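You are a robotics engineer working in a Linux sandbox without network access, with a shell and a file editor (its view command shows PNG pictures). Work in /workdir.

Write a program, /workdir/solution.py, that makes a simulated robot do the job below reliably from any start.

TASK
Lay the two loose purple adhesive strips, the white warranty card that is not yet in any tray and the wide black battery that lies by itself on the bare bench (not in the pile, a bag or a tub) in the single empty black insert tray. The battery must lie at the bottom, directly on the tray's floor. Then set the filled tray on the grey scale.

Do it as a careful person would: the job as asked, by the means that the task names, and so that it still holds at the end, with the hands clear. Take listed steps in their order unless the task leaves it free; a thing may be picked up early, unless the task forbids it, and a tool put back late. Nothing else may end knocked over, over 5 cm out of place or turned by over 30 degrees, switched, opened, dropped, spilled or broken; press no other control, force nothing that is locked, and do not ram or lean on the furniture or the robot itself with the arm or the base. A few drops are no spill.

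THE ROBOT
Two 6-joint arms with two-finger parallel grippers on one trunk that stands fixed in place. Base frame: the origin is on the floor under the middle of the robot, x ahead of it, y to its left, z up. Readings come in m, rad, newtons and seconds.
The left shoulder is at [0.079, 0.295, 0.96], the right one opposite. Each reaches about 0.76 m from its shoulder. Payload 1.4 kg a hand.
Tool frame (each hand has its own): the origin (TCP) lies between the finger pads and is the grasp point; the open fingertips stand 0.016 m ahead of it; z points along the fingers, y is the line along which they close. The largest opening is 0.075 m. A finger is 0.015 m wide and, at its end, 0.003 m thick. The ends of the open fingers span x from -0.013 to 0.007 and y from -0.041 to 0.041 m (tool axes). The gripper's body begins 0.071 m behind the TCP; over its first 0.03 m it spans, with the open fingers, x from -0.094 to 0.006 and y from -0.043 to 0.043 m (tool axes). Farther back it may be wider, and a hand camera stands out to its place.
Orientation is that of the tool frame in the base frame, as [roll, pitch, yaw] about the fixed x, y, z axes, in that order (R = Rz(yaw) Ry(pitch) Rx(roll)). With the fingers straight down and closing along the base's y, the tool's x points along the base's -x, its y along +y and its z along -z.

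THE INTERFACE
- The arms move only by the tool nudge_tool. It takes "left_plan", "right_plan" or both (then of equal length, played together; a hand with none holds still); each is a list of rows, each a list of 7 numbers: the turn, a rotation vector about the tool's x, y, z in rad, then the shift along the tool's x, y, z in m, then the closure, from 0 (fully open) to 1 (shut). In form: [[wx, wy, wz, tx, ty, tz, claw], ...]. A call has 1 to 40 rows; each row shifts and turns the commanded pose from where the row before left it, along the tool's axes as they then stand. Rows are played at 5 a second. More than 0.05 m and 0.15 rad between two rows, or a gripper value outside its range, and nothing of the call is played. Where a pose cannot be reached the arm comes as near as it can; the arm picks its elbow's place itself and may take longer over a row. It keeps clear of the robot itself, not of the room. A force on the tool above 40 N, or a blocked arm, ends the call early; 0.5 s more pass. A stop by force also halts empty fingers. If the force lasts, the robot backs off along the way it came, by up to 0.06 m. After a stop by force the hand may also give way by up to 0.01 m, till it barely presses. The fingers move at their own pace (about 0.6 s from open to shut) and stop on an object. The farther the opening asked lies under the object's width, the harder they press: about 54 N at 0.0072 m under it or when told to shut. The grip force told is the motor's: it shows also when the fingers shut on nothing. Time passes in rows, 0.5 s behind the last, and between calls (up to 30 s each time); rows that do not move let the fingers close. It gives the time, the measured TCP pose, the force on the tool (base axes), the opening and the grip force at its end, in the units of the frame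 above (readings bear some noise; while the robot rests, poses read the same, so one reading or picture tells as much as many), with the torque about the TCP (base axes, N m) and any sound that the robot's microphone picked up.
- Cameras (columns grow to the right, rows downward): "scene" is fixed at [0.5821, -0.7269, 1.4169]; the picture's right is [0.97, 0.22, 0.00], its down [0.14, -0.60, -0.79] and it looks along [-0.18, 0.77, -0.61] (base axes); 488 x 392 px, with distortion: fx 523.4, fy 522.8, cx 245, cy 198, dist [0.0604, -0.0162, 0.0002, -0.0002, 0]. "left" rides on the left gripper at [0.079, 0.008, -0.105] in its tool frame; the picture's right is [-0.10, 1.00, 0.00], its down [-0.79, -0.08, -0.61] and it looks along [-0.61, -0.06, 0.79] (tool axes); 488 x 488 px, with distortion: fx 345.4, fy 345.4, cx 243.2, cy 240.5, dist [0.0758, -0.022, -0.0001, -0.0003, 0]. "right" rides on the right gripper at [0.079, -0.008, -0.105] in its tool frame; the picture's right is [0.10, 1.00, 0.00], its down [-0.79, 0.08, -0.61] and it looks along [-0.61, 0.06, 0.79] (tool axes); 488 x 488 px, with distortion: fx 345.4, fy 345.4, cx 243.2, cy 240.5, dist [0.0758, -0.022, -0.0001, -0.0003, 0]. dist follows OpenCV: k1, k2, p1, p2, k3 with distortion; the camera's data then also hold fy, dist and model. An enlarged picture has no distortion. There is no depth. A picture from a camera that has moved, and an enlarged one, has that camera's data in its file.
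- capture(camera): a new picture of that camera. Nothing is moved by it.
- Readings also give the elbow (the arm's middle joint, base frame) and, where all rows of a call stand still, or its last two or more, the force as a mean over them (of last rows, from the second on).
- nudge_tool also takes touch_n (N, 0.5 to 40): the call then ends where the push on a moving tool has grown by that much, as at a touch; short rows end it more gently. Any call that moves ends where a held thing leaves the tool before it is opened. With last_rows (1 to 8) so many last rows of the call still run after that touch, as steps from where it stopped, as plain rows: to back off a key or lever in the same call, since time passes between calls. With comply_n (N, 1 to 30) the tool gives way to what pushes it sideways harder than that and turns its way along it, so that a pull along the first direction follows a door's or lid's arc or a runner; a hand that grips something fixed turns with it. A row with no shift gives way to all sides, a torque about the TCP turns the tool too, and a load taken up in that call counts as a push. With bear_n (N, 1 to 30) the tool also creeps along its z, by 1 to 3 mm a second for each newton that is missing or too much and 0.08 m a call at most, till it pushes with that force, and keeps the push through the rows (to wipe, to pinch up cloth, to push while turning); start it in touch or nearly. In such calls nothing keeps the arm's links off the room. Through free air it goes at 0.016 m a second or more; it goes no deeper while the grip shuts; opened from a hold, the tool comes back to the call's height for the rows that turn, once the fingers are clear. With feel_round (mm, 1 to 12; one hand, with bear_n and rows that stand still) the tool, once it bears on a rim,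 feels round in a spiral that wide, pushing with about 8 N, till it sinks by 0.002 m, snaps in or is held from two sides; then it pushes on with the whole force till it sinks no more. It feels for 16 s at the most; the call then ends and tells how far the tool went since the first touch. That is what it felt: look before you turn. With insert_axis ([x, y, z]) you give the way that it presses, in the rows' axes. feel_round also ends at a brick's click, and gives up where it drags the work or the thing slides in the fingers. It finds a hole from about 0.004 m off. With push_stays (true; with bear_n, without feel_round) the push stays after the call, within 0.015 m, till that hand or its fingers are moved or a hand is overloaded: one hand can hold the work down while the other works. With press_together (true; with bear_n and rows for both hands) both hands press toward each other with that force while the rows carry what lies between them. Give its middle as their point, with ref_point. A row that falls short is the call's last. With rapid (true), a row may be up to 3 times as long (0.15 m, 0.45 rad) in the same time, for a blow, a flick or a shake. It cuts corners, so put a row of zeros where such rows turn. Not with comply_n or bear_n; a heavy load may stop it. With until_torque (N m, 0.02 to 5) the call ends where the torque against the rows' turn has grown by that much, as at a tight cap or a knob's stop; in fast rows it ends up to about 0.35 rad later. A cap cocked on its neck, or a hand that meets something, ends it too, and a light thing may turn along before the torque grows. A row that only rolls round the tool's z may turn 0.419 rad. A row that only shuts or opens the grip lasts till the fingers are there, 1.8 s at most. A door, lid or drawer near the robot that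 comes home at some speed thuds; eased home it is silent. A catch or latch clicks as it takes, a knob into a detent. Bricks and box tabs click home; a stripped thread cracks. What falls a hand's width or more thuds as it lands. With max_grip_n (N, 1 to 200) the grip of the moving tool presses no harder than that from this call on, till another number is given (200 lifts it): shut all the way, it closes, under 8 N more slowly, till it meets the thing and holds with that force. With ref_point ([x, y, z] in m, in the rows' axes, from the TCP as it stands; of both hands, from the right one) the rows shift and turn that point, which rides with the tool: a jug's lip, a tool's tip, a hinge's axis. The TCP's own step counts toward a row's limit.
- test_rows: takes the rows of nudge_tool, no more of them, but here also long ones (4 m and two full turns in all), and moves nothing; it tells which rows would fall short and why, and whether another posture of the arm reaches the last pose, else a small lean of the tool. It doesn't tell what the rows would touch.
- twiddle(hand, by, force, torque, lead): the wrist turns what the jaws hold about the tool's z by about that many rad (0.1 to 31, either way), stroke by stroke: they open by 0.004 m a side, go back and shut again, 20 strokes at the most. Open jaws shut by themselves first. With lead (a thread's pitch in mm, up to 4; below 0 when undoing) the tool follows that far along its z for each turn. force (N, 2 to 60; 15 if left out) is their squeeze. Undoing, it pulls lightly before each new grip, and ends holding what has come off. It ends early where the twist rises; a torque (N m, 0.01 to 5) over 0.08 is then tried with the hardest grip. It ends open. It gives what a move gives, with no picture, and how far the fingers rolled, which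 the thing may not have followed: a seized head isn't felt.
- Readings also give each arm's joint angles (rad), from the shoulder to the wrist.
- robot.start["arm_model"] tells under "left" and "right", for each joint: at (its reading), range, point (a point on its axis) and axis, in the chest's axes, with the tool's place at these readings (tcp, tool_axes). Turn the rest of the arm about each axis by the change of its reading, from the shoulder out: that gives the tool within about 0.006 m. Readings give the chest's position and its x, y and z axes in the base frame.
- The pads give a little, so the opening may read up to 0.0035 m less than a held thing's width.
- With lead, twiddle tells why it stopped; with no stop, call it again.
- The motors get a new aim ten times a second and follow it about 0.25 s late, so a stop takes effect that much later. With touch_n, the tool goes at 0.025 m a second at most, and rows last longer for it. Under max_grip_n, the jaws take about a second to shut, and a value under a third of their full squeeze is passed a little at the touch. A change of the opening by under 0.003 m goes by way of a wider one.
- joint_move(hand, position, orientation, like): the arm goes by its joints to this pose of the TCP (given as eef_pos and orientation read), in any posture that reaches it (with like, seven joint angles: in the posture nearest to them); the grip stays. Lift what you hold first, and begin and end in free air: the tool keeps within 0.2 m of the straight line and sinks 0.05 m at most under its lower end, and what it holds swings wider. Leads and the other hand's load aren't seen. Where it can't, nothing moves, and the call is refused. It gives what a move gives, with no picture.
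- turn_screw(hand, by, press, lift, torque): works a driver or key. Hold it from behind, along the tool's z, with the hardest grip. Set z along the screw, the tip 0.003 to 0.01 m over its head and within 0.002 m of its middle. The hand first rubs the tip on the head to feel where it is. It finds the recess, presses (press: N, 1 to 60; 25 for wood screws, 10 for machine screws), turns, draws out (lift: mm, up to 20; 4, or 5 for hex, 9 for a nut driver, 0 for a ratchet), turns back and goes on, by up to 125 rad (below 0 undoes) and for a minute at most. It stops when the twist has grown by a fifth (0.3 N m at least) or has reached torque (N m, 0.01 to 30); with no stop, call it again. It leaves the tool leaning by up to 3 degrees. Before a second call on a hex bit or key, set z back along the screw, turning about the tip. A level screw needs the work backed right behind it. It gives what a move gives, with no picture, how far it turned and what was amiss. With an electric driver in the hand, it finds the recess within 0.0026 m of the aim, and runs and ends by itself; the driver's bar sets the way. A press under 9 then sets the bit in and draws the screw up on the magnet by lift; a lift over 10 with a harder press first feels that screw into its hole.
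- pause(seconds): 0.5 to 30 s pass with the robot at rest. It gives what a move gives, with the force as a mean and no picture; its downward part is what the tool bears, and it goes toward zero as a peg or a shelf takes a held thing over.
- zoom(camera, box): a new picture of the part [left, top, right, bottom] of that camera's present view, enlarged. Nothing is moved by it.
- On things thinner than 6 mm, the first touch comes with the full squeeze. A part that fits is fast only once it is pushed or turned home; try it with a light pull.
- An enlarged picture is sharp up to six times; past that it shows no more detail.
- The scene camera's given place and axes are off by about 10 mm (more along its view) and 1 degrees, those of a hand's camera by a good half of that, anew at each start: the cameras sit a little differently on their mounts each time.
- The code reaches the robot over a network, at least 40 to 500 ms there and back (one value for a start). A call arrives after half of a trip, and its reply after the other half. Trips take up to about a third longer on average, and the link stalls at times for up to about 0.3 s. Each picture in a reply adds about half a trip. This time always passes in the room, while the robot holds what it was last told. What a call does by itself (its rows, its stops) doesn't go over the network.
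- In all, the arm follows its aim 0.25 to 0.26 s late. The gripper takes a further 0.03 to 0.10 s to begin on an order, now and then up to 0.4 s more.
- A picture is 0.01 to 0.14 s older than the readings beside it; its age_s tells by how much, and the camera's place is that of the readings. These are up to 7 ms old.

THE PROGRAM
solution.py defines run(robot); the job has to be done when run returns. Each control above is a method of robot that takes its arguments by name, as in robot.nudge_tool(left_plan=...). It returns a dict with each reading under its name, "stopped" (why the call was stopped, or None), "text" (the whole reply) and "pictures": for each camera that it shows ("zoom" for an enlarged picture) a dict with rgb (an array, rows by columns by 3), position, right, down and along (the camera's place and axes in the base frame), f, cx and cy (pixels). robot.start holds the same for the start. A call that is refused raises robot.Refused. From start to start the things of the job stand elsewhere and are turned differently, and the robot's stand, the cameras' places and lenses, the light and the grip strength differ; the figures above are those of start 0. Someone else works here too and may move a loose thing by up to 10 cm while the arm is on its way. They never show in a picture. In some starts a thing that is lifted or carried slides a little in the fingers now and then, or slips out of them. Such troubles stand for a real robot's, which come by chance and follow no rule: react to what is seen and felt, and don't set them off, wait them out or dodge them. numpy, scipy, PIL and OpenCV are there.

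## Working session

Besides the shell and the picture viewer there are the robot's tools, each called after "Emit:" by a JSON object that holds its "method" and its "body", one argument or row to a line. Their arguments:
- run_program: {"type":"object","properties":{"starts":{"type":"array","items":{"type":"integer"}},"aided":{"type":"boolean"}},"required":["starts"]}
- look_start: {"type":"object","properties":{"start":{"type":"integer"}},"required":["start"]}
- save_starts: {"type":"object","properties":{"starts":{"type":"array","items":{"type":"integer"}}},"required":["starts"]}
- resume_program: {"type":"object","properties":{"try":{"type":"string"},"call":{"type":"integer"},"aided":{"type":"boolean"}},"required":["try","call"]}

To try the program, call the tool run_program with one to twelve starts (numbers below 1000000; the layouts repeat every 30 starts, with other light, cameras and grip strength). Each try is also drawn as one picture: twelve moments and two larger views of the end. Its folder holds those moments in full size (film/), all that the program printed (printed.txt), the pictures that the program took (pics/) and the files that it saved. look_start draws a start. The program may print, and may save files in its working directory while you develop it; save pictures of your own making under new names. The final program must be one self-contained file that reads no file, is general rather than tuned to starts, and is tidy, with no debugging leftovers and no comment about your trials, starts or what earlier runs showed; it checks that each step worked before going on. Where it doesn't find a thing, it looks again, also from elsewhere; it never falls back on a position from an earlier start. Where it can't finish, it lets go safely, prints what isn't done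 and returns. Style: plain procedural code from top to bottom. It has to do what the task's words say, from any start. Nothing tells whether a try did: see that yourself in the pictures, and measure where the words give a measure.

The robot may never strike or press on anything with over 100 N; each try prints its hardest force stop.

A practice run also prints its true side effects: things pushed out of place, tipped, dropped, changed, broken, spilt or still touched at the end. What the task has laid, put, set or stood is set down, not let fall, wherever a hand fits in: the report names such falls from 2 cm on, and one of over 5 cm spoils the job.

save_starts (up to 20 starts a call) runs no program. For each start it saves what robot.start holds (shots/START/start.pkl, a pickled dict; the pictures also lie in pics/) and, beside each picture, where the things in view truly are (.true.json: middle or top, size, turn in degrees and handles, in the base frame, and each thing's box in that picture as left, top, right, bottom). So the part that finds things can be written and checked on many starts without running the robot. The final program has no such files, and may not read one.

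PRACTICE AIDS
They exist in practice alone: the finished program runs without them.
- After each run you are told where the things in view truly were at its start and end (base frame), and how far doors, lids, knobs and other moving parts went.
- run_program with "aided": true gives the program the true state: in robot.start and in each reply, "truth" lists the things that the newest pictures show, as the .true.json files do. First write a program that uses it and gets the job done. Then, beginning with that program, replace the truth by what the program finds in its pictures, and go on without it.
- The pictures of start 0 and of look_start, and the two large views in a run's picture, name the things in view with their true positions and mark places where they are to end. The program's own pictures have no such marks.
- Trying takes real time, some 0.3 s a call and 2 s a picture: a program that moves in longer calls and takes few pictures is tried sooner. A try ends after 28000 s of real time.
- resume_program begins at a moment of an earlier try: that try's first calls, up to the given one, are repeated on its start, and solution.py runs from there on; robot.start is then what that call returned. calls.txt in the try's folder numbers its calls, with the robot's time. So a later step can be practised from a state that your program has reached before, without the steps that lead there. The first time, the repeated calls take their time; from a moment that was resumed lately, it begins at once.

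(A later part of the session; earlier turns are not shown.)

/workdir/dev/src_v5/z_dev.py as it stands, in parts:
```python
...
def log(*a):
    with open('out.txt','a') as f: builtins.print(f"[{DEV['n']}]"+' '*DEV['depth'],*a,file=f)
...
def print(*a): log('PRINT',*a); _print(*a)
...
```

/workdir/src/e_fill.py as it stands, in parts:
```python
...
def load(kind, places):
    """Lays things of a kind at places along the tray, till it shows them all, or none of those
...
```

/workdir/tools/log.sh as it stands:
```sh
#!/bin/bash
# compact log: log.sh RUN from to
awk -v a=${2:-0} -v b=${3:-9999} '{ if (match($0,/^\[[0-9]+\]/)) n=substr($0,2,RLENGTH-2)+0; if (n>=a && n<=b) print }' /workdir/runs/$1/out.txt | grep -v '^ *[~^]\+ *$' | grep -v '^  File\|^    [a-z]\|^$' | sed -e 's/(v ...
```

Emit:
{"method": "run_program", "body": {
  "starts": [56,60,61,62,65,66,67,68,69,70,71,72],
  "aided": true
}}

```text
start 56: the program ran to its end; ended at 457 s after 252 calls; force stops 0; side effects: none; picture: runs/052_start56/film.png
truly, at the start (base frame, m): wide battery middle [0.481, -0.056, 0.762], turned -45.0 degrees; insert top [0.359, 0.079, 0.762], turned -45.0 degrees; adhesive strip middle [0.534, 0.11, 0.76], its own corners [[0.503, 0.104, 0.76], [0.522, 0.081, 0.76], [0.565, 0.116, 0.76], [0.546, 0.139, 0.76]], 100% lying open; adhesive strip middle [0.569, 0.082, 0.76], its own corners [[0.54, 0.07, 0.76], [0.562, 0.051, 0.76], [0.599, 0.093, 0.76], [0.576, 0.113, 0.76]], 100% lying open; warranty card middle [0.488, 0.163, 0.76], its own corners [[0.44, 0.156, 0.76], [0.489, 0.115, 0.76], [0.535, 0.17, 0.76], [0.486, 0.211, 0.76]], 100% lying open; insert tray middle [0.361, 0.078, 0.767], turned -45.0 degrees; check scale middle [0.642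, -0.319, 0.769], turned -52.0 degrees; phone battery middle [0.566, 0.37, 0.821], turned -173.0 degrees; phone battery middle [0.568, 0.37, 0.816], turned -170.0 degrees; phone battery middle [0.567, 0.366, 0.807], turned -165.0 degrees; phone battery middle [0.569, 0.369, 0.812], turned -169.0 degrees; phone battery middle [0.571, 0.367, 0.803], turned -164.0 degrees; phone battery middle [0.571, 0.363, 0.794], turned -156.0 degrees; phone battery middle [0.571, 0.367, 0.798], turned -163.0 degrees; phone battery middle [0.571, 0.361, 0.789], turned -157.0 degrees; phone battery middle [0.571, 0.359, 0.785], turned -157.0 degrees
truly, at the end (base frame, m): wide battery middle [0.648, -0.33, 0.782], turned -26.0 degrees; insert top [0.64, -0.326, 0.78], turned -26.0 degrees; adhesive strip middle [0.627, -0.319, 0.785], its own corners [[0.601, -0.337, 0.785], [0.627, -0.351, 0.787], [0.653, -0.301, 0.785], [0.626, -0.287, 0.785]], 100% lying open; adhesive strip middle [0.663, -0.337, 0.788], its own corners [[0.637, -0.355, 0.788], [0.663, -0.368, 0.784], [0.689, -0.318, 0.786], [0.663, -0.306, 0.794]], 100% lying open; warranty card middle [0.643, -0.326, 0.786], its own corners [[0.627, -0.281, 0.784], [0.596, -0.337, 0.785], [0.659, -0.372, 0.789], [0.69, -0.316, 0.789]], 100% lying open; insert tray middle [0.642, -0.327, 0.785], turned -26.0 degrees; check scale middle [0.642, -0.319, 0.769], turned -52.0 degrees; front filled anti-static bag middle [0.237, 0.634, 0.764]; phone battery middle [0.566, 0.37, 0.821], turned -173.0 degrees; phone battery middle [0.568, 0.37, 0.816], turned -170.0 degrees; phone battery middle [0.569, 0.369, 0.812], turned -169.0 degrees; phone battery middle [0.567, 0.366, 0.807], turned -165.0 degrees; phone battery middle [0.571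, 0.363, 0.794], turned -156.0 degrees; phone battery middle [0.571, 0.361, 0.789], turned -157.0 degrees; phone battery middle [0.571, 0.359, 0.785], turned -157.0 degrees; phone battery middle [0.571, 0.36, 0.78], turned -154.0 degrees
truly, parts that move: check scale tare button slides from 0 (shut) to 2 (open) mm: -0 at the start, -0 to -0 on the way, -0 at the end
The filled tray stands on the scale.

start 60: the program ran to its end; ended at 489 s after 254 calls; force stops 0; side effects: none; picture: runs/052_start60/film.png
truly, at the start (base frame, m): wide battery middle [0.481, -0.056, 0.762], turned -45.0 degrees; insert top [0.359, 0.079, 0.762], turned -45.0 degrees; adhesive strip middle [0.534, 0.11, 0.76], its own corners [[0.503, 0.104, 0.76], [0.522, 0.081, 0.76], [0.565, 0.116, 0.76], [0.546, 0.139, 0.76]], 100% lying open; adhesive strip middle [0.569, 0.082, 0.76], its own corners [[0.54, 0.07, 0.76], [0.562, 0.051, 0.76], [0.599, 0.093, 0.76], [0.576, 0.113, 0.76]], 100% lying open; warranty card middle [0.488, 0.163, 0.76], its own corners [[0.44, 0.156, 0.76], [0.489, 0.115, 0.76], [0.535, 0.17, 0.76], [0.486, 0.211, 0.76]], 100% lying open; insert tray middle [0.361, 0.078, 0.767], turned -45.0 degrees; check scale middle [0.574, -0.218, 0.769], turned -52.0 degrees; check scale tare button middle [0.557, -0.297, 0.779], slid to -0.0 (shut 0.0, open 0.002); phone battery middle [0.566, 0.37, 0.821], turned -173.0 degrees; phone battery middle [0.568, 0.37, 0.816], turned -170.0 degrees; phone battery middle [0.567, 0.366, 0.807], turned -165.0 degrees; phone battery middle [0.569, 0.369, 0.812], turned -169.0 degrees; phone battery middle [0.571, 0.367, 0.803], turned -164.0 degrees; phone battery middle [0.571, 0.363, 0.794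], turned -156.0 degrees; phone battery middle [0.571, 0.367, 0.798], turned -163.0 degrees; phone battery middle [0.571, 0.361, 0.789], turned -157.0 degrees
truly, at the end (base frame, m): wide battery middle [0.571, -0.204, 0.782], turned -24.0 degrees; insert top [0.578, -0.209, 0.78], turned -25.0 degrees; adhesive strip middle [0.566, -0.204, 0.785], its own corners [[0.542, -0.225, 0.785], [0.57, -0.235, 0.785], [0.59, -0.183, 0.785], [0.561, -0.172, 0.785]], 100% lying open; adhesive strip middle [0.595, -0.217, 0.785], its own corners [[0.57, -0.237, 0.785], [0.598, -0.249, 0.785], [0.62, -0.197, 0.785], [0.592, -0.185, 0.785]], 100% lying open; warranty card middle [0.578, -0.209, 0.784], its own corners [[0.556, -0.166, 0.784], [0.533, -0.226, 0.784], [0.6, -0.252, 0.784], [0.623, -0.192, 0.784]], 100% lying open; insert tray middle [0.579, -0.21, 0.785], turned -25.0 degrees; check scale middle [0.574, -0.218, 0.769], turned -52.0 degrees; front filled anti-static bag middle [0.237, 0.634, 0.764]; short battery middle [0.567, 0.421, 0.821], turned -81.0 degrees; phone battery middle [0.566, 0.37, 0.821], turned -173.0 degrees; phone battery middle [0.573, 0.403, 0.825], turned -89.0 degrees; phone battery middle [0.568, 0.37, 0.816], turned -170.0 degrees; phone battery middle [0.569, 0.369, 0.812], turned -169.0 degrees; phone battery middle [0.567, 0.366, 0.807], turned -165.0 degrees; phone battery middle [0.571, 0.367, 0.803], turned -164.0 degrees; phone battery middle [0.571, 0.367, 0.798], turned -163.0 degrees
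truly, parts that move: check scale tare button slides from 0 (shut) to 2 (open) mm: -0 at the start, -0 to -0 on the way, -0 at the end
The filled tray stands on the scale.

start 61: the program ran to its end; ended at 541 s after 373 calls; force stops 0; side effects: none; picture: runs/052_start61/film.png
truly, at the start (base frame, m): wide battery middle [0.481, -0.056, 0.762], turned -45.0 degrees; insert top [0.359, 0.079, 0.762], turned -45.0 degrees; adhesive strip middle [0.534, 0.11, 0.76], its own corners [[0.503, 0.104, 0.76], [0.522, 0.081, 0.76], [0.565, 0.116, 0.76], [0.546, 0.139, 0.76]], 100% lying open; adhesive strip middle [0.569, 0.082, 0.76], its own corners [[0.54, 0.07, 0.76], [0.562, 0.051, 0.76], [0.599, 0.093, 0.76], [0.576, 0.113, 0.76]], 100% lying open; warranty card middle [0.488, 0.163, 0.76], its own corners [[0.44, 0.156, 0.76], [0.489, 0.115, 0.76], [0.535, 0.17, 0.76], [0.486, 0.211, 0.76]], 100% lying open; insert tray middle [0.361, 0.078, 0.767], turned -45.0 degrees; check scale middle [0.552, -0.223, 0.769], turned 38.0 degrees; short battery middle [0.564, 0.416, 0.794], turned -67.0 degrees; short battery middle [0.566, 0.415, 0.789], turned -67.0 degrees; short battery middle [0.572, 0.417, 0.776], turned -61.0 degrees; short battery middle [0.561, 0.423, 0.767], turned -57.0 degrees; short battery middle [0.571, 0.417, 0.771], turned -60.0 degrees; short battery middle [0.559, 0.424, 0.762], turned -56.0 degrees; phone battery middle [0.645, 0.027, 0.765], turned 45.0 degrees; check scale tare button middle [0.631, -0.241, 0.779], slid to -0.0 (shut 0.0, open 0.002); returns tub middle [0.661, 0.011, 0.785], turned -45.0 degrees
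truly, at the end (base frame, m): wide battery middle [0.54, -0.204, 0.782], turned -88.0 degrees; insert top [0.542, -0.215, 0.78], turned -87.0 degrees; adhesive strip middle [0.54, -0.204, 0.786], its own corners [[0.51, -0.195, 0.788], [0.516, -0.225, 0.788], [0.57, -0.213, 0.785], [0.564, -0.184, 0.785]], 100% lying open; adhesive strip middle [0.541, -0.235, 0.788], its own corners [[0.512, -0.222, 0.788], [0.515, -0.252, 0.788], [0.57, -0.248, 0.785], [0.568, -0.218, 0.785]], 100% lying open; warranty card middle [0.548, -0.222, 0.785], its own corners [[0.582, -0.188, 0.784], [0.518, -0.185, 0.787], [0.515, -0.257, 0.787], [0.579, -0.259, 0.784]], 100% lying open; insert tray middle [0.542, -0.217, 0.785], turned -87.0 degrees; check scale middle [0.552, -0.223, 0.769], turned 38.0 degrees; check scale tare button middle [0.631, -0.241, 0.779], slid to -0.0 (shut 0.0, open 0.002); black blister tray middle [0.712, 0.451, 0.953], turned -74.0 degrees; black blister tray middle [0.714, 0.452, 0.98], turned -74.0 degrees; black blister tray middle [0.715, 0.454, 0.989], turned -73.0 degrees; black blister tray middle [0.716, 0.454, 0.962], turned -74.0 degrees; black blister tray middle [0.717, 0.452, 0.998], turned -73.0 degrees; black blister tray middle [0.717, 0.453, 0.971], turned -74.0 degrees
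truly, parts that move: check scale tare button slides from 0 (shut) to 2 (open) mm: -0 at the start, -0 to -0 on the way, -0 at the end
The filled tray stands on the scale.

start 62: the program ran to its end; ended at 453 s after 238 calls; force stops 0; side effects: none; picture: runs/052_start62/film.png
truly, at the start (base frame, m): wide battery middle [0.445, -0.021, 0.762], turned -45.0 degrees; insert top [0.324, 0.115, 0.762], turned -45.0 degrees; adhesive strip middle [0.498, 0.145, 0.76], its own corners [[0.467, 0.139, 0.76], [0.486, 0.116, 0.76], [0.53, 0.151, 0.76], [0.511, 0.174, 0.76]], 100% lying open; adhesive strip middle [0.534, 0.117, 0.76], its own corners [[0.504, 0.106, 0.76], [0.527, 0.086, 0.76], [0.564, 0.128, 0.76], [0.541, 0.148, 0.76]], 100% lying open; warranty card middle [0.452, 0.198, 0.76], its own corners [[0.405, 0.191, 0.76], [0.454, 0.15, 0.76], [0.5, 0.205, 0.76], [0.451, 0.246, 0.76]], 100% lying open; insert tray middle [0.325, 0.113, 0.767], turned -45.0 degrees; check scale middle [0.583, -0.254, 0.769], turned -61.0 degrees; check scale tare button middle [0.554, -0.33, 0.779], slid to -0.0 (shut 0.0, open 0.002); phone battery middle [0.531, 0.405, 0.821], turned -173.0 degrees; phone battery middle [0.533, 0.406, 0.816], turned -170.0 degrees; phone battery middle [0.532, 0.401, 0.807], turned -165.0 degrees; phone battery middle [0.533, 0.405, 0.812], turned -169.0 degrees; phone battery middle [0.536, 0.403, 0.803], turned -164.0 degrees; phone battery middle [0.535, 0.398, 0.794], turned -156.0 degrees; phone battery middle [0.536, 0.403, 0.798], turned -163.0 degrees; phone battery middle [0.536, 0.397, 0.789], turned -157.0 degrees
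truly, at the end (base frame, m): wide battery middle [0.582, -0.25, 0.782], turned -56.0 degrees; insert top [0.578, -0.248, 0.78], turned -57.0 degrees; adhesive strip middle [0.587, -0.267, 0.785], its own corners [[0.556, -0.269, 0.785], [0.571, -0.294, 0.785], [0.619, -0.265, 0.785], [0.603, -0.239, 0.785]], 100% lying open; adhesive strip middle [0.574, -0.234, 0.785], its own corners [[0.543, -0.24, 0.785], [0.562, -0.264, 0.785], [0.606, -0.229, 0.785], [0.587, -0.205, 0.785]], 100% lying open; warranty card middle [0.587, -0.24, 0.784], its own corners [[0.594, -0.193, 0.784], [0.541, -0.227, 0.784], [0.579, -0.288, 0.784], [0.633, -0.253, 0.784]], 100% lying open; insert tray middle [0.58, -0.25, 0.785], turned -57.0 degrees; check scale middle [0.583, -0.254, 0.769], turned -61.0 degrees; phone battery middle [0.531, 0.405, 0.821], turned -173.0 degrees; phone battery middle [0.533, 0.406, 0.816], turned -170.0 degrees; phone battery middle [0.537, 0.439, 0.825], turned -89.0 degrees; short battery middle [0.532, 0.456, 0.821], turned -81.0 degrees; phone battery middle [0.533, 0.405, 0.812], turned -169.0 degrees; phone battery middle [0.532, 0.401, 0.807], turned -165.0 degrees; phone battery middle [0.536, 0.403, 0.803], turned -164.0 degrees; phone battery middle [0.536, 0.403, 0.798], turned -163.0 degrees; phone battery middle [0.535, 0.398, 0.794], turned -156.0 degrees
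truly, parts that move: check scale tare button slides from 0 (shut) to 2 (open) mm: -0 at the start, -0 to -0 on the way, -0 at the end
The filled tray stands on the scale.

start 65: the program ran to its end; ended at 369 s after 245 calls; force stops 0; side effects: none; picture: runs/052_start65/film.png
truly, at the start (base frame, m): wide battery middle [0.481, -0.057, 0.762], turned -45.0 degrees; insert top [0.359, 0.079, 0.762], turned -45.0 degrees; adhesive strip middle [0.534, 0.11, 0.76], its own corners [[0.503, 0.104, 0.76], [0.522, 0.08, 0.76], [0.565, 0.116, 0.76], [0.546, 0.139, 0.76]], 100% lying open; adhesive strip middle [0.569, 0.081, 0.76], its own corners [[0.54, 0.07, 0.76], [0.562, 0.05, 0.76], [0.599, 0.093, 0.76], [0.576, 0.112, 0.76]], 100% lying open; warranty card middle [0.488, 0.163, 0.76], its own corners [[0.44, 0.156, 0.76], [0.489, 0.114, 0.76], [0.536, 0.17, 0.76], [0.487, 0.211, 0.76]], 100% lying open; insert tray middle [0.361, 0.078, 0.767], turned -45.0 degrees; check scale middle [0.616, -0.255, 0.769], turned 90.0 degrees; phone battery middle [0.566, 0.37, 0.821], turned -173.0 degrees; phone battery middle [0.568, 0.37, 0.816], turned -170.0 degrees; phone battery middle [0.567, 0.366, 0.807], turned -165.0 degrees; phone battery middle [0.569, 0.369, 0.812], turned -169.0 degrees; phone battery middle [0.571, 0.367, 0.803], turned -164.0 degrees; phone battery middle [0.571, 0.363, 0.794], turned -156.0 degrees; phone battery middle [0.571, 0.367, 0.798], turned -163.0 degrees; phone battery middle [0.571, 0.361, 0.789], turned -157.0 degrees; phone battery middle [0.571, 0.359, 0.785], turned -157.0 degrees
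truly, at the end (base frame, m): wide battery middle [0.611, -0.252, 0.782], turned -41.0 degrees; insert top [0.614, -0.253, 0.78], turned -42.0 degrees; adhesive strip middle [0.629, -0.264, 0.785], its own corners [[0.6, -0.277, 0.785], [0.623, -0.296, 0.785], [0.658, -0.252, 0.785], [0.635, -0.233, 0.785]], 100% lying open; adhesive strip middle [0.602, -0.242, 0.785], its own corners [[0.573, -0.254, 0.785], [0.597, -0.273, 0.785], [0.632, -0.229, 0.785], [0.608, -0.21, 0.785]], 100% lying open; warranty card middle [0.614, -0.252, 0.784], its own corners [[0.601, -0.205, 0.785], [0.566, -0.259, 0.785], [0.626, -0.298, 0.785], [0.661, -0.245, 0.784]], 100% lying open; insert tray middle [0.615, -0.254, 0.785], turned -42.0 degrees; check scale middle [0.616, -0.255, 0.769], turned 90.0 degrees; phone battery middle [0.566, 0.37, 0.821], turned -173.0 degrees; phone battery middle [0.573, 0.403, 0.825], turned -89.0 degrees; phone battery middle [0.568, 0.37, 0.816], turned -170.0 degrees; phone battery middle [0.569, 0.369, 0.812], turned -169.0 degrees; phone battery middle [0.567, 0.366, 0.807], turned -165.0 degrees; phone battery middle [0.571, 0.367, 0.803], turned -164.0 degrees; phone battery middle [0.571, 0.367, 0.798], turned -163.0 degrees; phone battery middle [0.571, 0.363, 0.794], turned -156.0 degrees; phone battery middle [0.571, 0.361, 0.789], turned -157.0 degrees
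truly, parts that move: check scale tare button slides from 0 (shut) to 2 (open) mm: -0 at the start, -0 to -0 on the way, -0 at the end
The filled tray stands on the scale.

start 66: the program ran to its end; ended at 615 s after 319 calls; force stops 0; side effects: none; picture: runs/052_start66/film.png
truly, at the start (base frame, m): wide battery middle [0.445, -0.021, 0.762], turned -45.0 degrees; insert top [0.324, 0.115, 0.762], turned -45.0 degrees; adhesive strip middle [0.498, 0.145, 0.76], its own corners [[0.467, 0.139, 0.76], [0.486, 0.116, 0.76], [0.53, 0.151, 0.76], [0.511, 0.174, 0.76]], 100% lying open; adhesive strip middle [0.534, 0.117, 0.76], its own corners [[0.504, 0.106, 0.76], [0.527, 0.086, 0.76], [0.564, 0.128, 0.76], [0.541, 0.148, 0.76]], 100% lying open; warranty card middle [0.452, 0.198, 0.76], its own corners [[0.405, 0.191, 0.76], [0.454, 0.15, 0.76], [0.5, 0.205, 0.76], [0.451, 0.246, 0.76]], 100% lying open; insert tray middle [0.325, 0.113, 0.767], turned -45.0 degrees; check scale middle [0.542, -0.191, 0.769], turned 23.0 degrees; phone battery middle [0.531, 0.405, 0.821], turned -173.0 degrees; phone battery middle [0.533, 0.406, 0.816], turned -170.0 degrees; phone battery middle [0.532, 0.401, 0.807], turned -165.0 degrees; phone battery middle [0.533, 0.405, 0.812], turned -169.0 degrees; phone battery middle [0.536, 0.403, 0.803], turned -164.0 degrees; phone battery middle [0.535, 0.398, 0.794], turned -156.0 degrees; phone battery middle [0.536, 0.403, 0.798], turned -163.0 degrees; phone battery middle [0.536, 0.397, 0.789], turned -157.0 degrees; phone battery middle [0.536, 0.395, 0.785], turned -157.0 degrees
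truly, at the end (base frame, m): wide battery middle [0.553, -0.19, 0.782], turned -115.0 degrees; insert top [0.555, -0.191, 0.78], turned -115.0 degrees; adhesive strip middle [0.549, -0.206, 0.793], its own corners [[0.528, -0.184, 0.802], [0.518, -0.207, 0.784], [0.57, -0.228, 0.784], [0.579, -0.205, 0.801]], 98% lying open; adhesive strip middle [0.554, -0.179, 0.784], its own corners [[0.532, -0.156, 0.784], [0.522, -0.185, 0.784], [0.576, -0.202, 0.784], [0.585, -0.174, 0.784]], 100% lying open; warranty card middle [0.551, -0.193, 0.795], its own corners [[0.59, -0.166, 0.785], [0.527, -0.152, 0.784], [0.513, -0.22, 0.805], [0.575, -0.233, 0.806]], 100% lying open; insert tray middle [0.554, -0.193, 0.785], turned -115.0 degrees; check scale middle [0.542, -0.191, 0.769], turned 23.0 degrees; phone battery middle [0.531, 0.405, 0.821], turned -173.0 degrees; phone battery middle [0.537, 0.439, 0.825], turned -89.0 degrees; short battery middle [0.532, 0.456, 0.821], turned -81.0 degrees; phone battery middle [0.533, 0.406, 0.816], turned -170.0 degrees; phone battery middle [0.533, 0.405, 0.812], turned -169.0 degrees; phone battery middle [0.532, 0.401, 0.807], turned -165.0 degrees; phone battery middle [0.536, 0.403, 0.803], turned -164.0 degrees; phone battery middle [0.536, 0.403, 0.798], turned -163.0 degrees; phone battery middle [0.535, 0.398, 0.794], turned -156.0 degrees
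truly, parts that move: check scale tare button slides from 0 (shut) to 2 (open) mm: -0 at the start, -0 to -0 on the way, -0 at the end
The tray stands on the scale, but a strip no longer shows lying flat in it.

start 67: the program ran to its end; ended at 399 s after 258 calls; force stops 0; side effects: none; picture: runs/052_start67/film.png
truly, at the start (base frame, m): wide battery middle [0.445, -0.021, 0.762], turned -45.0 degrees; insert top [0.324, 0.115, 0.762], turned -45.0 degrees; adhesive strip middle [0.499, 0.145, 0.76], its own corners [[0.467, 0.139, 0.76], [0.486, 0.116, 0.76], [0.53, 0.151, 0.76], [0.511, 0.174, 0.76]], 100% lying open; adhesive strip middle [0.534, 0.117, 0.76], its own corners [[0.504, 0.105, 0.76], [0.527, 0.086, 0.76], [0.564, 0.128, 0.76], [0.541, 0.148, 0.76]], 100% lying open; warranty card middle [0.453, 0.198, 0.76], its own corners [[0.405, 0.191, 0.76], [0.454, 0.15, 0.76], [0.5, 0.205, 0.76], [0.451, 0.246, 0.76]], 100% lying open; insert tray middle [0.325, 0.113, 0.767], turned -45.0 degrees; check scale middle [0.569, -0.184, 0.769], turned 101.0 degrees; check scale tare button middle [0.62, -0.121, 0.779], slid to -0.0 (shut 0.0, open 0.002); returns tub middle [0.626, 0.046, 0.785], turned -45.0 degrees; phone battery middle [0.61, 0.062, 0.765], turned 45.0 degrees; phone battery middle [0.642, 0.03, 0.765], turned 46.0 degrees; phone battery middle [0.531, 0.405, 0.821], turned -173.0 degrees; phone battery middle [0.533, 0.406, 0.816], turned -170.0 degrees; phone battery middle [0.532, 0.401, 0.807], turned -165.0 degrees; phone battery middle [0.533, 0.405, 0.812], turned -169.0 degrees; phone battery middle [0.536, 0.403, 0.803], turned -164.0 degrees
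truly, at the end (base frame, m): wide battery middle [0.584, -0.17, 0.784], turned -62.0 degrees; insert top [0.581, -0.162, 0.781], turned -63.0 degrees; adhesive strip middle [0.574, -0.154, 0.787], its own corners [[0.542, -0.153, 0.785], [0.555, -0.18, 0.785], [0.605, -0.155, 0.787], [0.592, -0.128, 0.787]], 100% lying open; adhesive strip middle [0.591, -0.187, 0.787], its own corners [[0.559, -0.187, 0.785], [0.573, -0.214, 0.785], [0.623, -0.188, 0.787], [0.609, -0.161, 0.787]], 100% lying open; warranty card middle [0.582, -0.164, 0.786], its own corners [[0.588, -0.116, 0.787], [0.535, -0.152, 0.785], [0.575, -0.212, 0.785], [0.628, -0.176, 0.787]], 100% lying open; insert tray middle [0.582, -0.164, 0.786], turned -63.0 degrees; check scale middle [0.569, -0.184, 0.769], turned 101.0 degrees; black blister tray middle [0.677, 0.487, 0.953], turned -74.0 degrees; black blister tray middle [0.679, 0.487, 0.98], turned -74.0 degrees; black blister tray middle [0.68, 0.487, 0.944], turned -74.0 degrees; black blister tray middle [0.681, 0.489, 0.962], turned -74.0 degrees; black blister tray middle [0.681, 0.487, 0.998], turned -73.0 degrees; black blister tray middle [0.678, 0.485, 0.908], turned -74.0 degrees; black blister tray middle [0.682, 0.488, 0.971], turned -74.0 degrees; black blister tray middle [0.68, 0.486, 0.926], turned -74.0 degrees
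truly, parts that move: check scale tare button slides from 0 (shut) to 2 (open) mm: -0 at the start, -0 to 0.7 on the way, -0 at the end; long-cell contact arm turns from 0 (shut) to 108 (open) degrees: 108 at the start, 108 to 108 on the way, 108 at the end
The filled tray stands on the scale.

start 68: the program ran to its end; ended at 433 s after 289 calls; force stops 0; side effects: none; picture: runs/052_start68/film.png
truly, at the start (base frame, m): wide battery middle [0.481, -0.057, 0.762], turned -45.0 degrees; insert top [0.359, 0.079, 0.762], turned -45.0 degrees; adhesive strip middle [0.534, 0.11, 0.76], its own corners [[0.503, 0.104, 0.76], [0.522, 0.08, 0.76], [0.565, 0.116, 0.76], [0.546, 0.139, 0.76]], 100% lying open; adhesive strip middle [0.569, 0.081, 0.76], its own corners [[0.54, 0.07, 0.76], [0.562, 0.05, 0.76], [0.599, 0.093, 0.76], [0.576, 0.112, 0.76]], 100% lying open; warranty card middle [0.488, 0.163, 0.76], its own corners [[0.44, 0.156, 0.76], [0.489, 0.114, 0.76], [0.536, 0.17, 0.76], [0.487, 0.211, 0.76]], 100% lying open; insert tray middle [0.361, 0.078, 0.767], turned -45.0 degrees; check scale middle [0.617, -0.272, 0.769], turned -14.0 degrees; phone battery middle [0.566, 0.37, 0.821], turned -173.0 degrees; phone battery middle [0.568, 0.37, 0.816], turned -170.0 degrees; phone battery middle [0.567, 0.366, 0.807], turned -165.0 degrees; phone battery middle [0.569, 0.369, 0.812], turned -169.0 degrees; phone battery middle [0.571, 0.367, 0.803], turned -164.0 degrees; phone battery middle [0.571, 0.363, 0.794], turned -156.0 degrees; phone battery middle [0.571, 0.367, 0.798], turned -163.0 degrees; phone battery middle [0.571, 0.361, 0.789], turned -157.0 degrees; phone battery middle [0.571, 0.359, 0.785], turned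 -157.0 degrees
truly, at the end (base frame, m): wide battery middle [0.624, -0.28, 0.782], turned 13.0 degrees; insert top [0.628, -0.281, 0.78], turned 12.0 degrees; adhesive strip middle [0.643, -0.276, 0.785], its own corners [[0.637, -0.307, 0.785], [0.666, -0.298, 0.785], [0.649, -0.245, 0.785], [0.62, -0.254, 0.785]], 100% lying open; adhesive strip middle [0.61, -0.284, 0.785], its own corners [[0.601, -0.315, 0.785], [0.631, -0.309, 0.785], [0.62, -0.254, 0.785], [0.59, -0.26, 0.785]], 100% lying open; warranty card middle [0.627, -0.28, 0.784], its own corners [[0.585, -0.255, 0.784], [0.597, -0.318, 0.784], [0.668, -0.304, 0.784], [0.656, -0.241, 0.784]], 100% lying open; insert tray middle [0.63, -0.281, 0.785], turned 12.0 degrees; check scale middle [0.617, -0.272, 0.769], turned -13.0 degrees; phone battery middle [0.566, 0.37, 0.821], turned -173.0 degrees; phone battery middle [0.569, 0.369, 0.812], turned -169.0 degrees; phone battery middle [0.567, 0.366, 0.807], turned -165.0 degrees; phone battery middle [0.571, 0.363, 0.794], turned -156.0 degrees; phone battery middle [0.571, 0.361, 0.789], turned -157.0 degrees; phone battery middle [0.571, 0.359, 0.785], turned -157.0 degrees; phone battery middle [0.571, 0.359, 0.78], turned -154.0 degrees; phone battery middle [0.571, 0.357, 0.776], turned -151.0 degrees; phone battery middle [0.571, 0.358, 0.771], turned -150.0 degrees
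truly, parts that move: check scale tare button slides from 0 (shut) to 2 (open) mm: -0 at the start, -0 to -0 on the way, -0 at the end
The filled tray stands on the scale.

start 69: the program ran to its end; ended at 488 s after 276 calls; force stops 0; side effects: none; picture: runs/052_start69/film.png
truly, at the start (base frame, m): wide battery middle [0.481, -0.057, 0.762], turned -45.0 degrees; insert top [0.359, 0.079, 0.762], turned -45.0 degrees; adhesive strip middle [0.534, 0.11, 0.76], its own corners [[0.503, 0.104, 0.76], [0.522, 0.08, 0.76], [0.565, 0.116, 0.76], [0.546, 0.139, 0.76]], 100% lying open; adhesive strip middle [0.569, 0.081, 0.76], its own corners [[0.54, 0.07, 0.76], [0.562, 0.05, 0.76], [0.599, 0.093, 0.76], [0.576, 0.112, 0.76]], 100% lying open; warranty card middle [0.488, 0.163, 0.76], its own corners [[0.44, 0.156, 0.76], [0.489, 0.114, 0.76], [0.536, 0.17, 0.76], [0.487, 0.211, 0.76]], 100% lying open; insert tray middle [0.361, 0.078, 0.767], turned -45.0 degrees; check scale middle [0.591, -0.262, 0.769], turned -130.0 degrees; phone battery middle [0.566, 0.37, 0.821], turned -173.0 degrees; phone battery middle [0.568, 0.37, 0.816], turned -170.0 degrees; phone battery middle [0.567, 0.366, 0.807], turned -165.0 degrees; phone battery middle [0.569, 0.369, 0.812], turned -169.0 degrees; phone battery middle [0.571, 0.367, 0.803], turned -164.0 degrees; phone battery middle [0.571, 0.363, 0.794], turned -156.0 degrees; phone battery middle [0.571, 0.367, 0.798], turned -163.0 degrees; phone battery middle [0.571, 0.361, 0.789], turned -157.0 degrees; phone battery middle [0.571, 0.359, 0.785], turned -157.0 degrees
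truly, at the end (base frame, m): wide battery middle [0.64, -0.251, 0.782], turned -79.0 degrees; insert top [0.643, -0.254, 0.78], turned -79.0 degrees; adhesive strip middle [0.645, -0.275, 0.785], its own corners [[0.615, -0.267, 0.785], [0.621, -0.296, 0.785], [0.676, -0.283, 0.785], [0.669, -0.254, 0.785]], 100% lying open; adhesive strip middle [0.64, -0.243, 0.785], its own corners [[0.609, -0.234, 0.785], [0.615, -0.264, 0.785], [0.67, -0.253, 0.785], [0.664, -0.223, 0.785]], 100% lying open; warranty card middle [0.646, -0.253, 0.784], its own corners [[0.672, -0.212, 0.784], [0.609, -0.222, 0.784], [0.62, -0.293, 0.784], [0.683, -0.283, 0.784]], 100% lying open; insert tray middle [0.643, -0.256, 0.785], turned -79.0 degrees; check scale middle [0.631, -0.252, 0.769], turned -131.0 degrees; short battery middle [0.567, 0.421, 0.821], turned -81.0 degrees; front filled anti-static bag middle [0.237, 0.634, 0.764]; phone battery middle [0.566, 0.37, 0.821], turned -173.0 degrees; phone battery middle [0.573, 0.403, 0.825], turned -89.0 degrees; phone battery middle [0.568, 0.37, 0.816], turned -170.0 degrees; phone battery middle [0.569, 0.369, 0.812], turned -169.0 degrees; phone battery middle [0.567, 0.366, 0.807], turned -165.0 degrees; phone battery middle [0.571, 0.367, 0.803], turned -164.0 degrees; phone battery middle [0.571, 0.367, 0.798], turned -163.0 degrees
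truly, parts that move: check scale tare button slides from 0 (shut) to 2 (open) mm: -0 at the start, -0 to -0 on the way, -0 at the end
The filled tray stands on the scale.

start 70: the program ran to its end; ended at 402 s after 234 calls; force stops 0; side effects: none; picture: runs/052_start70/film.png
truly, at the start (base frame, m): wide battery middle [0.481, -0.056, 0.762], turned -45.0 degrees; insert top [0.359, 0.079, 0.762], turned -45.0 degrees; adhesive strip middle [0.534, 0.11, 0.76], its own corners [[0.503, 0.104, 0.76], [0.522, 0.081, 0.76], [0.565, 0.116, 0.76], [0.546, 0.139, 0.76]], 100% lying open; adhesive strip middle [0.569, 0.082, 0.76], its own corners [[0.54, 0.07, 0.76], [0.562, 0.051, 0.76], [0.599, 0.093, 0.76], [0.576, 0.113, 0.76]], 100% lying open; warranty card middle [0.488, 0.163, 0.76], its own corners [[0.44, 0.156, 0.76], [0.489, 0.115, 0.76], [0.535, 0.17, 0.76], [0.486, 0.211, 0.76]], 100% lying open; insert tray middle [0.361, 0.078, 0.767], turned -45.0 degrees; check scale middle [0.612, -0.254, 0.769], turned -111.0 degrees; check scale tare button middle [0.536, -0.281, 0.779], slid to -0.0 (shut 0.0, open 0.002); phone battery middle [0.566, 0.37, 0.821], turned -173.0 degrees; phone battery middle [0.568, 0.37, 0.816], turned -170.0 degrees; phone battery middle [0.567, 0.366, 0.807], turned -165.0 degrees; phone battery middle [0.569, 0.369, 0.812], turned -169.0 degrees; phone battery middle [0.571, 0.367, 0.803], turned -164.0 degrees; phone battery middle [0.571, 0.363, 0.794], turned -156.0 degrees; phone battery middle [0.571, 0.367, 0.798], turned -163.0 degrees; phone battery middle [0.571, 0.361, 0.789], turned -157.0 degrees
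truly, at the end (base frame, m): wide battery middle [0.599, -0.265, 0.782], turned -54.0 degrees; insert top [0.601, -0.267, 0.78], turned -54.0 degrees; adhesive strip middle [0.59, -0.25, 0.785], its own corners [[0.559, -0.255, 0.785], [0.577, -0.279, 0.785], [0.621, -0.244, 0.785], [0.603, -0.221, 0.785]], 100% lying open; adhesive strip middle [0.601, -0.272, 0.785], its own corners [[0.57, -0.28, 0.785], [0.59, -0.302, 0.785], [0.631, -0.264, 0.785], [0.611, -0.242, 0.785]], 100% lying open; warranty card middle [0.601, -0.269, 0.784], its own corners [[0.604, -0.221, 0.784], [0.554, -0.26, 0.784], [0.598, -0.317, 0.784], [0.648, -0.277, 0.785]], 100% lying open; insert tray middle [0.603, -0.268, 0.785], turned -54.0 degrees; check scale middle [0.612, -0.254, 0.769], turned -111.0 degrees; front filled anti-static bag middle [0.237, 0.634, 0.764]; phone battery middle [0.566, 0.37, 0.821], turned -173.0 degrees; phone battery middle [0.573, 0.403, 0.825], turned -89.0 degrees; phone battery middle [0.568, 0.37, 0.816], turned -170.0 degrees; phone battery middle [0.569, 0.369, 0.812], turned -169.0 degrees; phone battery middle [0.567, 0.366, 0.807], turned -165.0 degrees; phone battery middle [0.571, 0.367, 0.803], turned -164.0 degrees; phone battery middle [0.571, 0.367, 0.798], turned -163.0 degrees; insert tray middle [0.448, 0.651, 0.807], turned -49.0 degrees
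truly, parts that move: check scale tare button slides from 0 (shut) to 2 (open) mm: -0 at the start, -0 to -0 on the way, -0 at the end
The filled tray stands on the scale.

start 71: the program ran to its end; ended at 414 s after 246 calls; force stops 0; side effects: none; picture: runs/052_start71/film.png
truly, at the start (base frame, m): wide battery middle [0.516, -0.092, 0.762], turned -45.0 degrees; insert top [0.395, 0.044, 0.762], turned -45.0 degrees; adhesive strip middle [0.569, 0.074, 0.76], its own corners [[0.538, 0.068, 0.76], [0.557, 0.045, 0.76], [0.6, 0.08, 0.76], [0.582, 0.104, 0.76]], 100% lying open; adhesive strip middle [0.605, 0.046, 0.76], its own corners [[0.575, 0.035, 0.76], [0.598, 0.015, 0.76], [0.634, 0.057, 0.76], [0.612, 0.077, 0.76]], 100% lying open; warranty card middle [0.523, 0.127, 0.76], its own corners [[0.476, 0.12, 0.76], [0.525, 0.079, 0.76], [0.571, 0.134, 0.76], [0.522, 0.175, 0.76]], 100% lying open; insert tray middle [0.396, 0.042, 0.767], turned -45.0 degrees; check scale middle [0.651, -0.332, 0.769], turned 78.0 degrees; phone battery middle [0.68, -0.008, 0.765], turned 45.0 degrees; returns tub middle [0.697, -0.025, 0.785], turned -45.0 degrees; phone battery middle [0.601, 0.334, 0.821], turned -173.0 degrees; phone battery middle [0.604, 0.335, 0.816], turned -170.0 degrees; phone battery middle [0.603, 0.33, 0.807], turned -165.0 degrees; phone battery middle [0.604, 0.334, 0.812], turned -169.0 degrees; phone battery middle [0.713, -0.041, 0.765], turned 46.0 degrees; phone battery middle [0.606, 0.332, 0.803], turned -164.0 degrees; phone battery middle [0.606, 0.327, 0.794], turned -156.0 degrees
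truly, at the end (base frame, m): wide battery middle [0.647, -0.339, 0.782], turned -47.0 degrees; insert top [0.648, -0.34, 0.78], turned -49.0 degrees; adhesive strip middle [0.641, -0.314, 0.785], its own corners [[0.611, -0.324, 0.785], [0.633, -0.344, 0.785], [0.671, -0.303, 0.785], [0.649, -0.283, 0.785]], 100% lying open; adhesive strip middle [0.664, -0.337, 0.785], its own corners [[0.634, -0.347, 0.785], [0.655, -0.368, 0.785], [0.695, -0.328, 0.785], [0.673, -0.307, 0.785]], 100% lying open; warranty card middle [0.651, -0.326, 0.784], its own corners [[0.651, -0.278, 0.784], [0.603, -0.321, 0.785], [0.651, -0.374, 0.785], [0.699, -0.332, 0.784]], 100% lying open; insert tray middle [0.649, -0.341, 0.785], turned -49.0 degrees; check scale middle [0.651, -0.332, 0.769], turned 78.0 degrees; front filled anti-static bag middle [0.272, 0.599, 0.764]; adhesive strip middle [0.441, 0.646, 0.803], its own corners [[0.411, 0.635, 0.803], [0.433, 0.615, 0.803], [0.47, 0.658, 0.803], [0.448, 0.677, 0.803]], 100% lying open; insert tray middle [0.483, 0.616, 0.807], turned -49.0 degrees; insert tray middle [0.484, 0.614, 0.794], turned -50.0 degrees; warranty card middle [0.485, 0.625, 0.803], its own corners [[0.485, 0.673, 0.803], [0.438, 0.63, 0.803], [0.486, 0.577, 0.803], [0.533, 0.619, 0.803]], 100% lying open; insert tray middle [0.482, 0.612, 0.78], turned -49.0 degrees; insert tray middle [0.483, 0.61, 0.767], turned -50.0 degrees; phone battery middle [0.608, 0.368, 0.825], turned -89.0 degrees; phone battery middle [0.601, 0.334, 0.821], turned -173.0 degrees
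truly, parts that move: check scale tare button slides from 0 (shut) to 2 (open) mm: -0 at the start, -0 to -0 on the way, -0 at the end
The filled tray stands on the scale.

start 72: the program ran to its end; ended at 473 s after 288 calls; force stops 0; side effects: none; picture: runs/052_start72/film.png
truly, at the start (base frame, m): wide battery middle [0.481, 0.014, 0.762], turned -45.0 degrees; insert top [0.359, 0.15, 0.762], turned -45.0 degrees; adhesive strip middle [0.534, 0.18, 0.76], its own corners [[0.503, 0.174, 0.76], [0.522, 0.151, 0.76], [0.565, 0.186, 0.76], [0.546, 0.21, 0.76]], 100% lying open; adhesive strip middle [0.569, 0.152, 0.76], its own corners [[0.54, 0.141, 0.76], [0.562, 0.121, 0.76], [0.599, 0.163, 0.76], [0.576, 0.183, 0.76]], 100% lying open; warranty card middle [0.488, 0.233, 0.76], its own corners [[0.44, 0.226, 0.76], [0.489, 0.185, 0.76], [0.536, 0.24, 0.76], [0.487, 0.281, 0.76]], 100% lying open; insert tray middle [0.361, 0.148, 0.767], turned -45.0 degrees; check scale middle [0.583, -0.173, 0.769], turned 76.0 degrees; phone battery middle [0.566, 0.44, 0.821], turned -173.0 degrees; phone battery middle [0.568, 0.441, 0.816], turned -170.0 degrees; phone battery middle [0.567, 0.436, 0.807], turned -165.0 degrees; phone battery middle [0.569, 0.44, 0.812], turned -169.0 degrees; phone battery middle [0.571, 0.438, 0.803], turned -164.0 degrees; phone battery middle [0.571, 0.434, 0.794], turned -156.0 degrees; phone battery middle [0.571, 0.438, 0.798], turned -163.0 degrees; phone battery middle [0.571, 0.432, 0.789], turned -157.0 degrees; phone battery middle [0.571, 0.43, 0.785], turned -157.0 degrees
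truly, at the end (base frame, m): wide battery middle [0.587, -0.176, 0.782], turned -75.0 degrees; insert top [0.588, -0.177, 0.78], turned -76.0 degrees; adhesive strip middle [0.573, -0.153, 0.792], its own corners [[0.541, -0.152, 0.793], [0.554, -0.179, 0.794], [0.605, -0.155, 0.789], [0.592, -0.128, 0.791]], 100% lying open; adhesive strip middle [0.591, -0.189, 0.788], its own corners [[0.56, -0.187, 0.791], [0.572, -0.214, 0.786], [0.623, -0.19, 0.785], [0.61, -0.163, 0.79]], 100% lying open; warranty card middle [0.578, -0.168, 0.787], its own corners [[0.591, -0.122, 0.785], [0.536, -0.148, 0.781], [0.565, -0.214, 0.784], [0.622, -0.186, 0.783]], 100% lying open; insert tray middle [0.588, -0.179, 0.785], turned -76.0 degrees; check scale middle [0.583, -0.173, 0.769], turned 76.0 degrees; phone battery middle [0.566, 0.44, 0.821], turned -173.0 degrees; phone battery middle [0.568, 0.441, 0.816], turned -170.0 degrees; phone battery middle [0.569, 0.44, 0.812], turned -169.0 degrees; phone battery middle [0.567, 0.436, 0.807], turned -165.0 degrees; phone battery middle [0.573, 0.474, 0.825], turned -89.0 degrees; phone battery middle [0.571, 0.438, 0.803], turned -164.0 degrees; phone battery middle [0.571, 0.438, 0.798], turned -163.0 degrees; phone battery middle [0.571, 0.434, 0.794], turned -156.0 degrees; phone battery middle [0.571, 0.432, 0.789], turned -157.0 degrees
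truly, parts that move: check scale tare button slides from 0 (shut) to 2 (open) mm: -0 at the start, -0 to -0 on the way, -0 at the end
The filled tray stands on the scale.
```

```bash
cd /workdir && python tools/sum.py runs/052_* | cut -c1-330; cat > tools/tangle.py <<'E'
import sys,pickle,glob,os,numpy as np
# first picture at which a sheet in the tray stands higher than it should
for run in sys.argv[1:]:
    L=pickle.load(open(run+'/log.pkl','rb')); out=[]; prev=None
    for l in L:
        T=[t for t in l['truth'] or [] if 'centre' in t and t['centre'][1]<0.5]
        tray=[t for t in T if t['name']=='insert tray']
        if not tray: continue
        c=np.array(tray[0]['centre']); hold=l['hand'].get('holding')
        if hold in('card','strip'): continue
        sh=[t for t in T if t['name'] in('warranty card','adhesive strip') and np.linalg.norm((np.array(t['centre'])-c)[:2])<0.06]
        if not sh: continue
        h=round(1000*(max(t['top_z'] for t in sh)-c[2])-0.7*tray[0].get('tilt',0))
        if prev is not None and abs(h-prev[1])>=3: out.append(f"{prev[0]}:{prev[1]}->{l['n']}:{h}({hold})")
        if prev is None and h>=3: out.append(f"first {l['n']}:{h}")
        prev=(l['n'],h)
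    if out or (prev and prev[1]>=3): print(os.path.basename(run),' '.join(out),'end',prev)
E
python tools/tangle.py runs/039_* runs/041_* runs/047_* runs/052_*
```

```text
start56 B10 p.69 in1 C48 p.79 in1 S96 in1 S130 in2 T195 w.67 onT OK end252 | tilt 2/33 3/30 4/34 3/35 | 
start60 B10 p.73 in1 C45 p.76 in1 S89 L in1 S126 in2 T208 w.59 onT OK end254 | tilt 1/40 2/41 0/31 1/34 | 
start61 B10 p.72 in1 C41 p.73 DRAG80 p.77 in1 S98 re in0 S135 L in1 S179 in1 S219 in1 S250 L in2 T323 w.69 onT OK end373 | tilt 1/38 1/34 2/34 2/36 | card 84->96 [29,15,-5]; card 164->177 [7,2,0]
start62 B10 p.66 in1 C43 p.66 in1 S84 in1 S121 in2 T186 w.55 onT OK end238 | tilt 1/34 1/35 3/35 3/33 | card 146->155 [6,6,0]
start65 B10 p.69 in1 C49 p.78 in1 S92 in1 S130 in2 T205 w.56 onT OK end245 | tilt 1/38 1/38 1/36 1/39 | 
start66 B10 p.81 in1 C46 p.78 in1 S87 re in1 S146 in2 T215 L LOST239 LOST239 w.55 onF T267 w.70 onT OK end319 | tilt 3/46 4/36 7/29 7/31 | battery 227->245 [9,6,0]; card 227->245 [11,0,11]; tray 227->245 [9,6,0]
start67 B10 p.73 in1 C46 p.73 in1 S92 in1 S128 in2 T209 w.50 onT OK end258 | tilt 1/41 2/38 2/28 1/30 | 
start68 B10 p.78 in1 C52 p.70 in1 S97 in0 S122 re in1 S180 in2 T244 MISS254 w.65 onT OK end289 | tilt 1/34 4/20 3/31 4/34 | 
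start69 B14 p.77 in1 C50 p.68 in1 S84 in1 S119 in2 T217 w.54 onT OK end276 | tilt 3/36 0/44 3/35 3/34 | scale 189->191 [32,8,0]; scale 191->193 [8,2,0]
start70 B10 p.76 in1 C46 p.80 in1 S87 in1 S122 in2 T183 MISS195 w.57 onT OK end234 | tilt 2/31 2/32 1/35 2/36 | 
start71 B10 p.71 in1 C54 p.81 in1 S100 in1 S138 in2 T206 w.47 onT OK end246 | tilt 1/41 1/37 11/53 13/50 | 
start72 B19 p.72 in1 C56 L p.58 in0 C96 p.71 in1 S130 in1 S164 in2 T228 w.57 onT OK end288 | tilt 2/41 4/38 5/22 5/25 | 
039_start36 233:1->248:-2(tray) end (338, 0)
039_start39 234:-2->247:2(None) end (247, 2)
041_start36 230:0->248:10(tray) 262:10->273:6(None) end (273, 6)
041_start38  end (233, 3)
041_start44 123:1->143:9(None) 244:9->266:6(tray) 280:5->292:8(None) end (292, 8)
041_start45 243:0->255:4(None) end (255, 4)
047_start56 227:0->248:24(tray) end (274, 26)
052_start56 203:0->227:9(tray) end (251, 9)
052_start61 first 80:12 84:12->96:3(None) end (372, 4)
052_start66 227:0->245:22(None) 275:22->295:18(tray) end (318, 21)
052_start67 107:-1->126:2(None) end (257, 1)
052_start71 230:0->235:-4(tray) 235:-4->245:0(None) end (245, 0)
052_start72 first 128:3 239:3->263:8(tray) 276:5->287:9(None) end (287, 9)
```

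```bash
cd /workdir && tools/log.sh 052_start56 195 227 | head -20; tools/log.sh 052_start72 228 263 | head -14; tools/log.sh 052_start66 215 246 | head -30; tools/log.sh 041_start36 215 248 | head -20
```

```text
[195] < look (<tray .369,.097 y140 s1.07 m0.85 v1.0>)) lean=[ 1.3 -3.2] sag=-3.2 h=154
[195] < find = <tray .369,.097 y140 s1.07 m0.85 v1.0>) 
[195] > take_tray (right 1 .864 .349)
[198] < look (<tray .376,.105 y140 s1.07 m0.98 v0.5>)) lean=[ 1.7 -4.3] sag=2.0 h=60
[203] < look (<tray .375,.101 y140 s1.07 m0.95 v0.4>)) lean=[ 1.4 -3.5] sag=-1.4 h=20
[209] < touch_down None tip=[.308,.159,.006] Fz=3.9 w=.0283 g=0
[215] < grips True tip=[.307,.156,.013] Fz=-2.8 w=.0040 g=50
[216] < grips True tip=[.308,.158,.043] Fz=-2.4 w=.0040 g=49
[216] < take_tray = .873 
 TRUTH batt[.365,.072,0.8] y-44 t0 stri[.351,.087,.803] stri[.378,.061,.806] card[.363,.076,.804] tray[0.36,.077,.802] y-45 t0
[216] < turning_place [.515,-.102,.760] 
[216] > move_tray (right 1 .349 [.515,-.102,.760] .873)
[221] < grips True tip=[.337,.118,.046] Fz=-0.3 w=.0040 g=50
[223] < grips True tip=[.363,.075,.041] Fz=-1.6 w=.0040 g=50
[224] < grips True tip=[.393,.037,.047] Fz=-1.2 w=.0040 g=50
[225] < grips True tip=[.420,-.006,.044] Fz=-1.7 w=.0040 g=50
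[226] < grips True tip=[.448,-.043,.043] Fz=-2.0 w=.0040 g=50
[226] < move_tray = True 
 TRUTH batt[.502,-.126,0.8] y-44 t2 stri[.487,-0.11,.804] stri[.515,-.137,.806] card[0.5,-.121,.805] tray[.497,-0.12,.803] y-45 t2
[227] > move_tray (right 1 .349 [.515,-.102,.760] 1.169)
[228] < look (<tray .366,.165 y136 s1.03 m0.91 v1.0>)) lean=[-0.6 -2.5] sag=-5.3 h=155
[228] < find = <tray .366,.165 y136 s1.03 m0.91 v1.0>) 
[228] > take_tray (right -1 .798 .436)
[232] < look (<tray .370,.160 y136 s1.03 m0.84 v0.6>)) lean=[-0.3 -3. ] sag=-2.3 h=49
[236] < look (<tray .362,.151 y136 s1.03 m0.95 v0.4>)) lean=[-1.1 -2.3] sag=-6.2 h=20
[239] < look (<tray .361,.150 y136 s1.03 m0.98 v0.5>)) lean=[ 0.3 -2.2] sag=-9.2 h=23
[247] < touch_down None tip=[.419,.087,-.003] Fz=4.2 w=.0283 g=0
[253] < grips True tip=[.424,.090,.014] Fz=-2.1 w=.0062 g=48
[255] < grips True tip=[.424,.089,.045] Fz=-2.5 w=.0062 g=48
[255] < take_tray = .803 
 TRUTH batt[.354,.141,.805] y-35 t3 stri[.338,.145,.813] stri[.371,0.13,.812] card[.351,.137,.809] tray[.355,.142,.807] y-37 t3
[255] < turning_place [.468,-.017,.760] 
[255] > move_tray (right -1 .436 [.468,-.017,.760] .803)
[257] < grips True tip=[.450,.047,.043] Fz=-0.9 w=.0062 g=47
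[215] < look (<tray .324,.130 y137 s1.04 m0.86 v1.0>)) lean=[ 1.5 -3.2] sag=-3.4 h=145
[215] < find = <tray .324,.130 y137 s1.04 m0.86 v1.0>) 
[215] > take_tray (right -1 .826 .262)
[218] < look (<tray .327,.114 y138 s1.04 m0.98 v0.6>)) lean=[-0.7 -2.9] sag=-3.9 h=53
[221] < look (<tray .327,.114 y138 s1.04 m0.95 v0.6>)) lean=[-0.4 -3.1] sag=-3.3 h=48
[227] < look (<tray .324,.112 y139 s1.04 m0.83 v0.5>)) lean=[-1.2 -3.1] sag=-4.6 h=24
[232] < touch_down None tip=[.388,.053,-.001] Fz=3.1 w=.0284 g=0
[238] < grips True tip=[.390,.052,.012] Fz=-3.0 w=.0060 g=45
[239] STOPPED stopped in row 8 (right hand): the held thing left the tool; the commanded pose is now the measured one
[239] < grips False tip=[.391,.057,.043] Fz=1.0 w=.0000 g=42
[239] < take_tray = None 
 TRUTH batt[.331,0.12,.764] y-50 t0 stri[.345,.106,.775] stri[.322,.126,.766] card[.334,.115,.777] tray[.334,.119,.767] y-50 t0
[239] > set_down (right .018)
[239] < grips False tip=[.391,.057,.043] Fz=1.0 w=.0000 g=42
[243] < set_down = None 
 TRUTH batt[.331,0.12,.764] y-50 t0 stri[.345,.106,.775] stri[.322,.126,.766] card[.334,.115,.777] tray[.334,.119,.767] y-50 t0
[245] < look ()) lean=[-0.4 -2.9] sag=-3.3 h=151
[245] < by_walls ([.324,.112,.760] .080) = <tray .334,.118 y132 s0.55 m0.00 v0.0> 
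[245] < survey <tray .334,.118 y132 s0.55 m0.00 v0.0> False) 
[245] > find (right tray)
[215] < look (<tray .325,.125 y138 s1.03 m0.92 v1.0>)) lean=[ 0.3 -0.9] sag=-1.6 h=151
[215] < find = <tray .325,.125 y138 s1.03 m0.92 v1.0>) 
[215] > find (right scale)
[217] < look (<scale .548,-.189 y296 s1.01 m1.00 v0.8>)) lean=[-0.3 -0.1] sag=3.4 h=160
[217] < find = <scale .548,-.189 y296 s1.01 m1.00 v0.8>) 
[217] < turning_place [.428,-.038,.760] 
[217] < plan_carry (-1 .836 .262 [.548,-.189,.760] -.265) 
[219] < look (<scale .543,-.193 y296 s1.01 m1.00 v0.5>)) lean=[ 0.1 -0.1] sag=3.2 h=91
[221] < look (<scale .543,-.193 y296 s1.01 m1.00 v0.5>)) lean=[ 0.1 -0.1] sag=3.1 h=63
[221] < try_berth [.543,-.193,.760] 
[221] > find (right scale)
[223] < look (<scale .547,-.187 y296 s1.00 m1.00 v0.9>)) lean=[-0.3 -0.2] sag=3.5 h=156
[223] < find = <scale .547,-.187 y296 s1.00 m1.00 v0.9>) 
[223] > find (right tray)
[225] < look (<tray .325,.125 y138 s1.03 m0.88 v1.0>)) lean=[ 0.4 -1. ] sag=-1.7 h=149
[225] < find = <tray .325,.125 y138 s1.03 m0.88 v1.0>) 
[225] > take_tray (right -1 .836 .262)
[228] < look (<tray .327,.114 y138 s1.03 m1.00 v0.6>)) lean=[-0.8 -1.2] sag=-2.9 h=52
[230] < look (<tray .325,.113 y138 s1.03 m0.96 v0.5>)) lean=[-0.2 -1.1] sag=-3.8 h=23
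[235] < touch_down None tip=[.388,.053,.000] Fz=3.6 w=.0284 g=0
```

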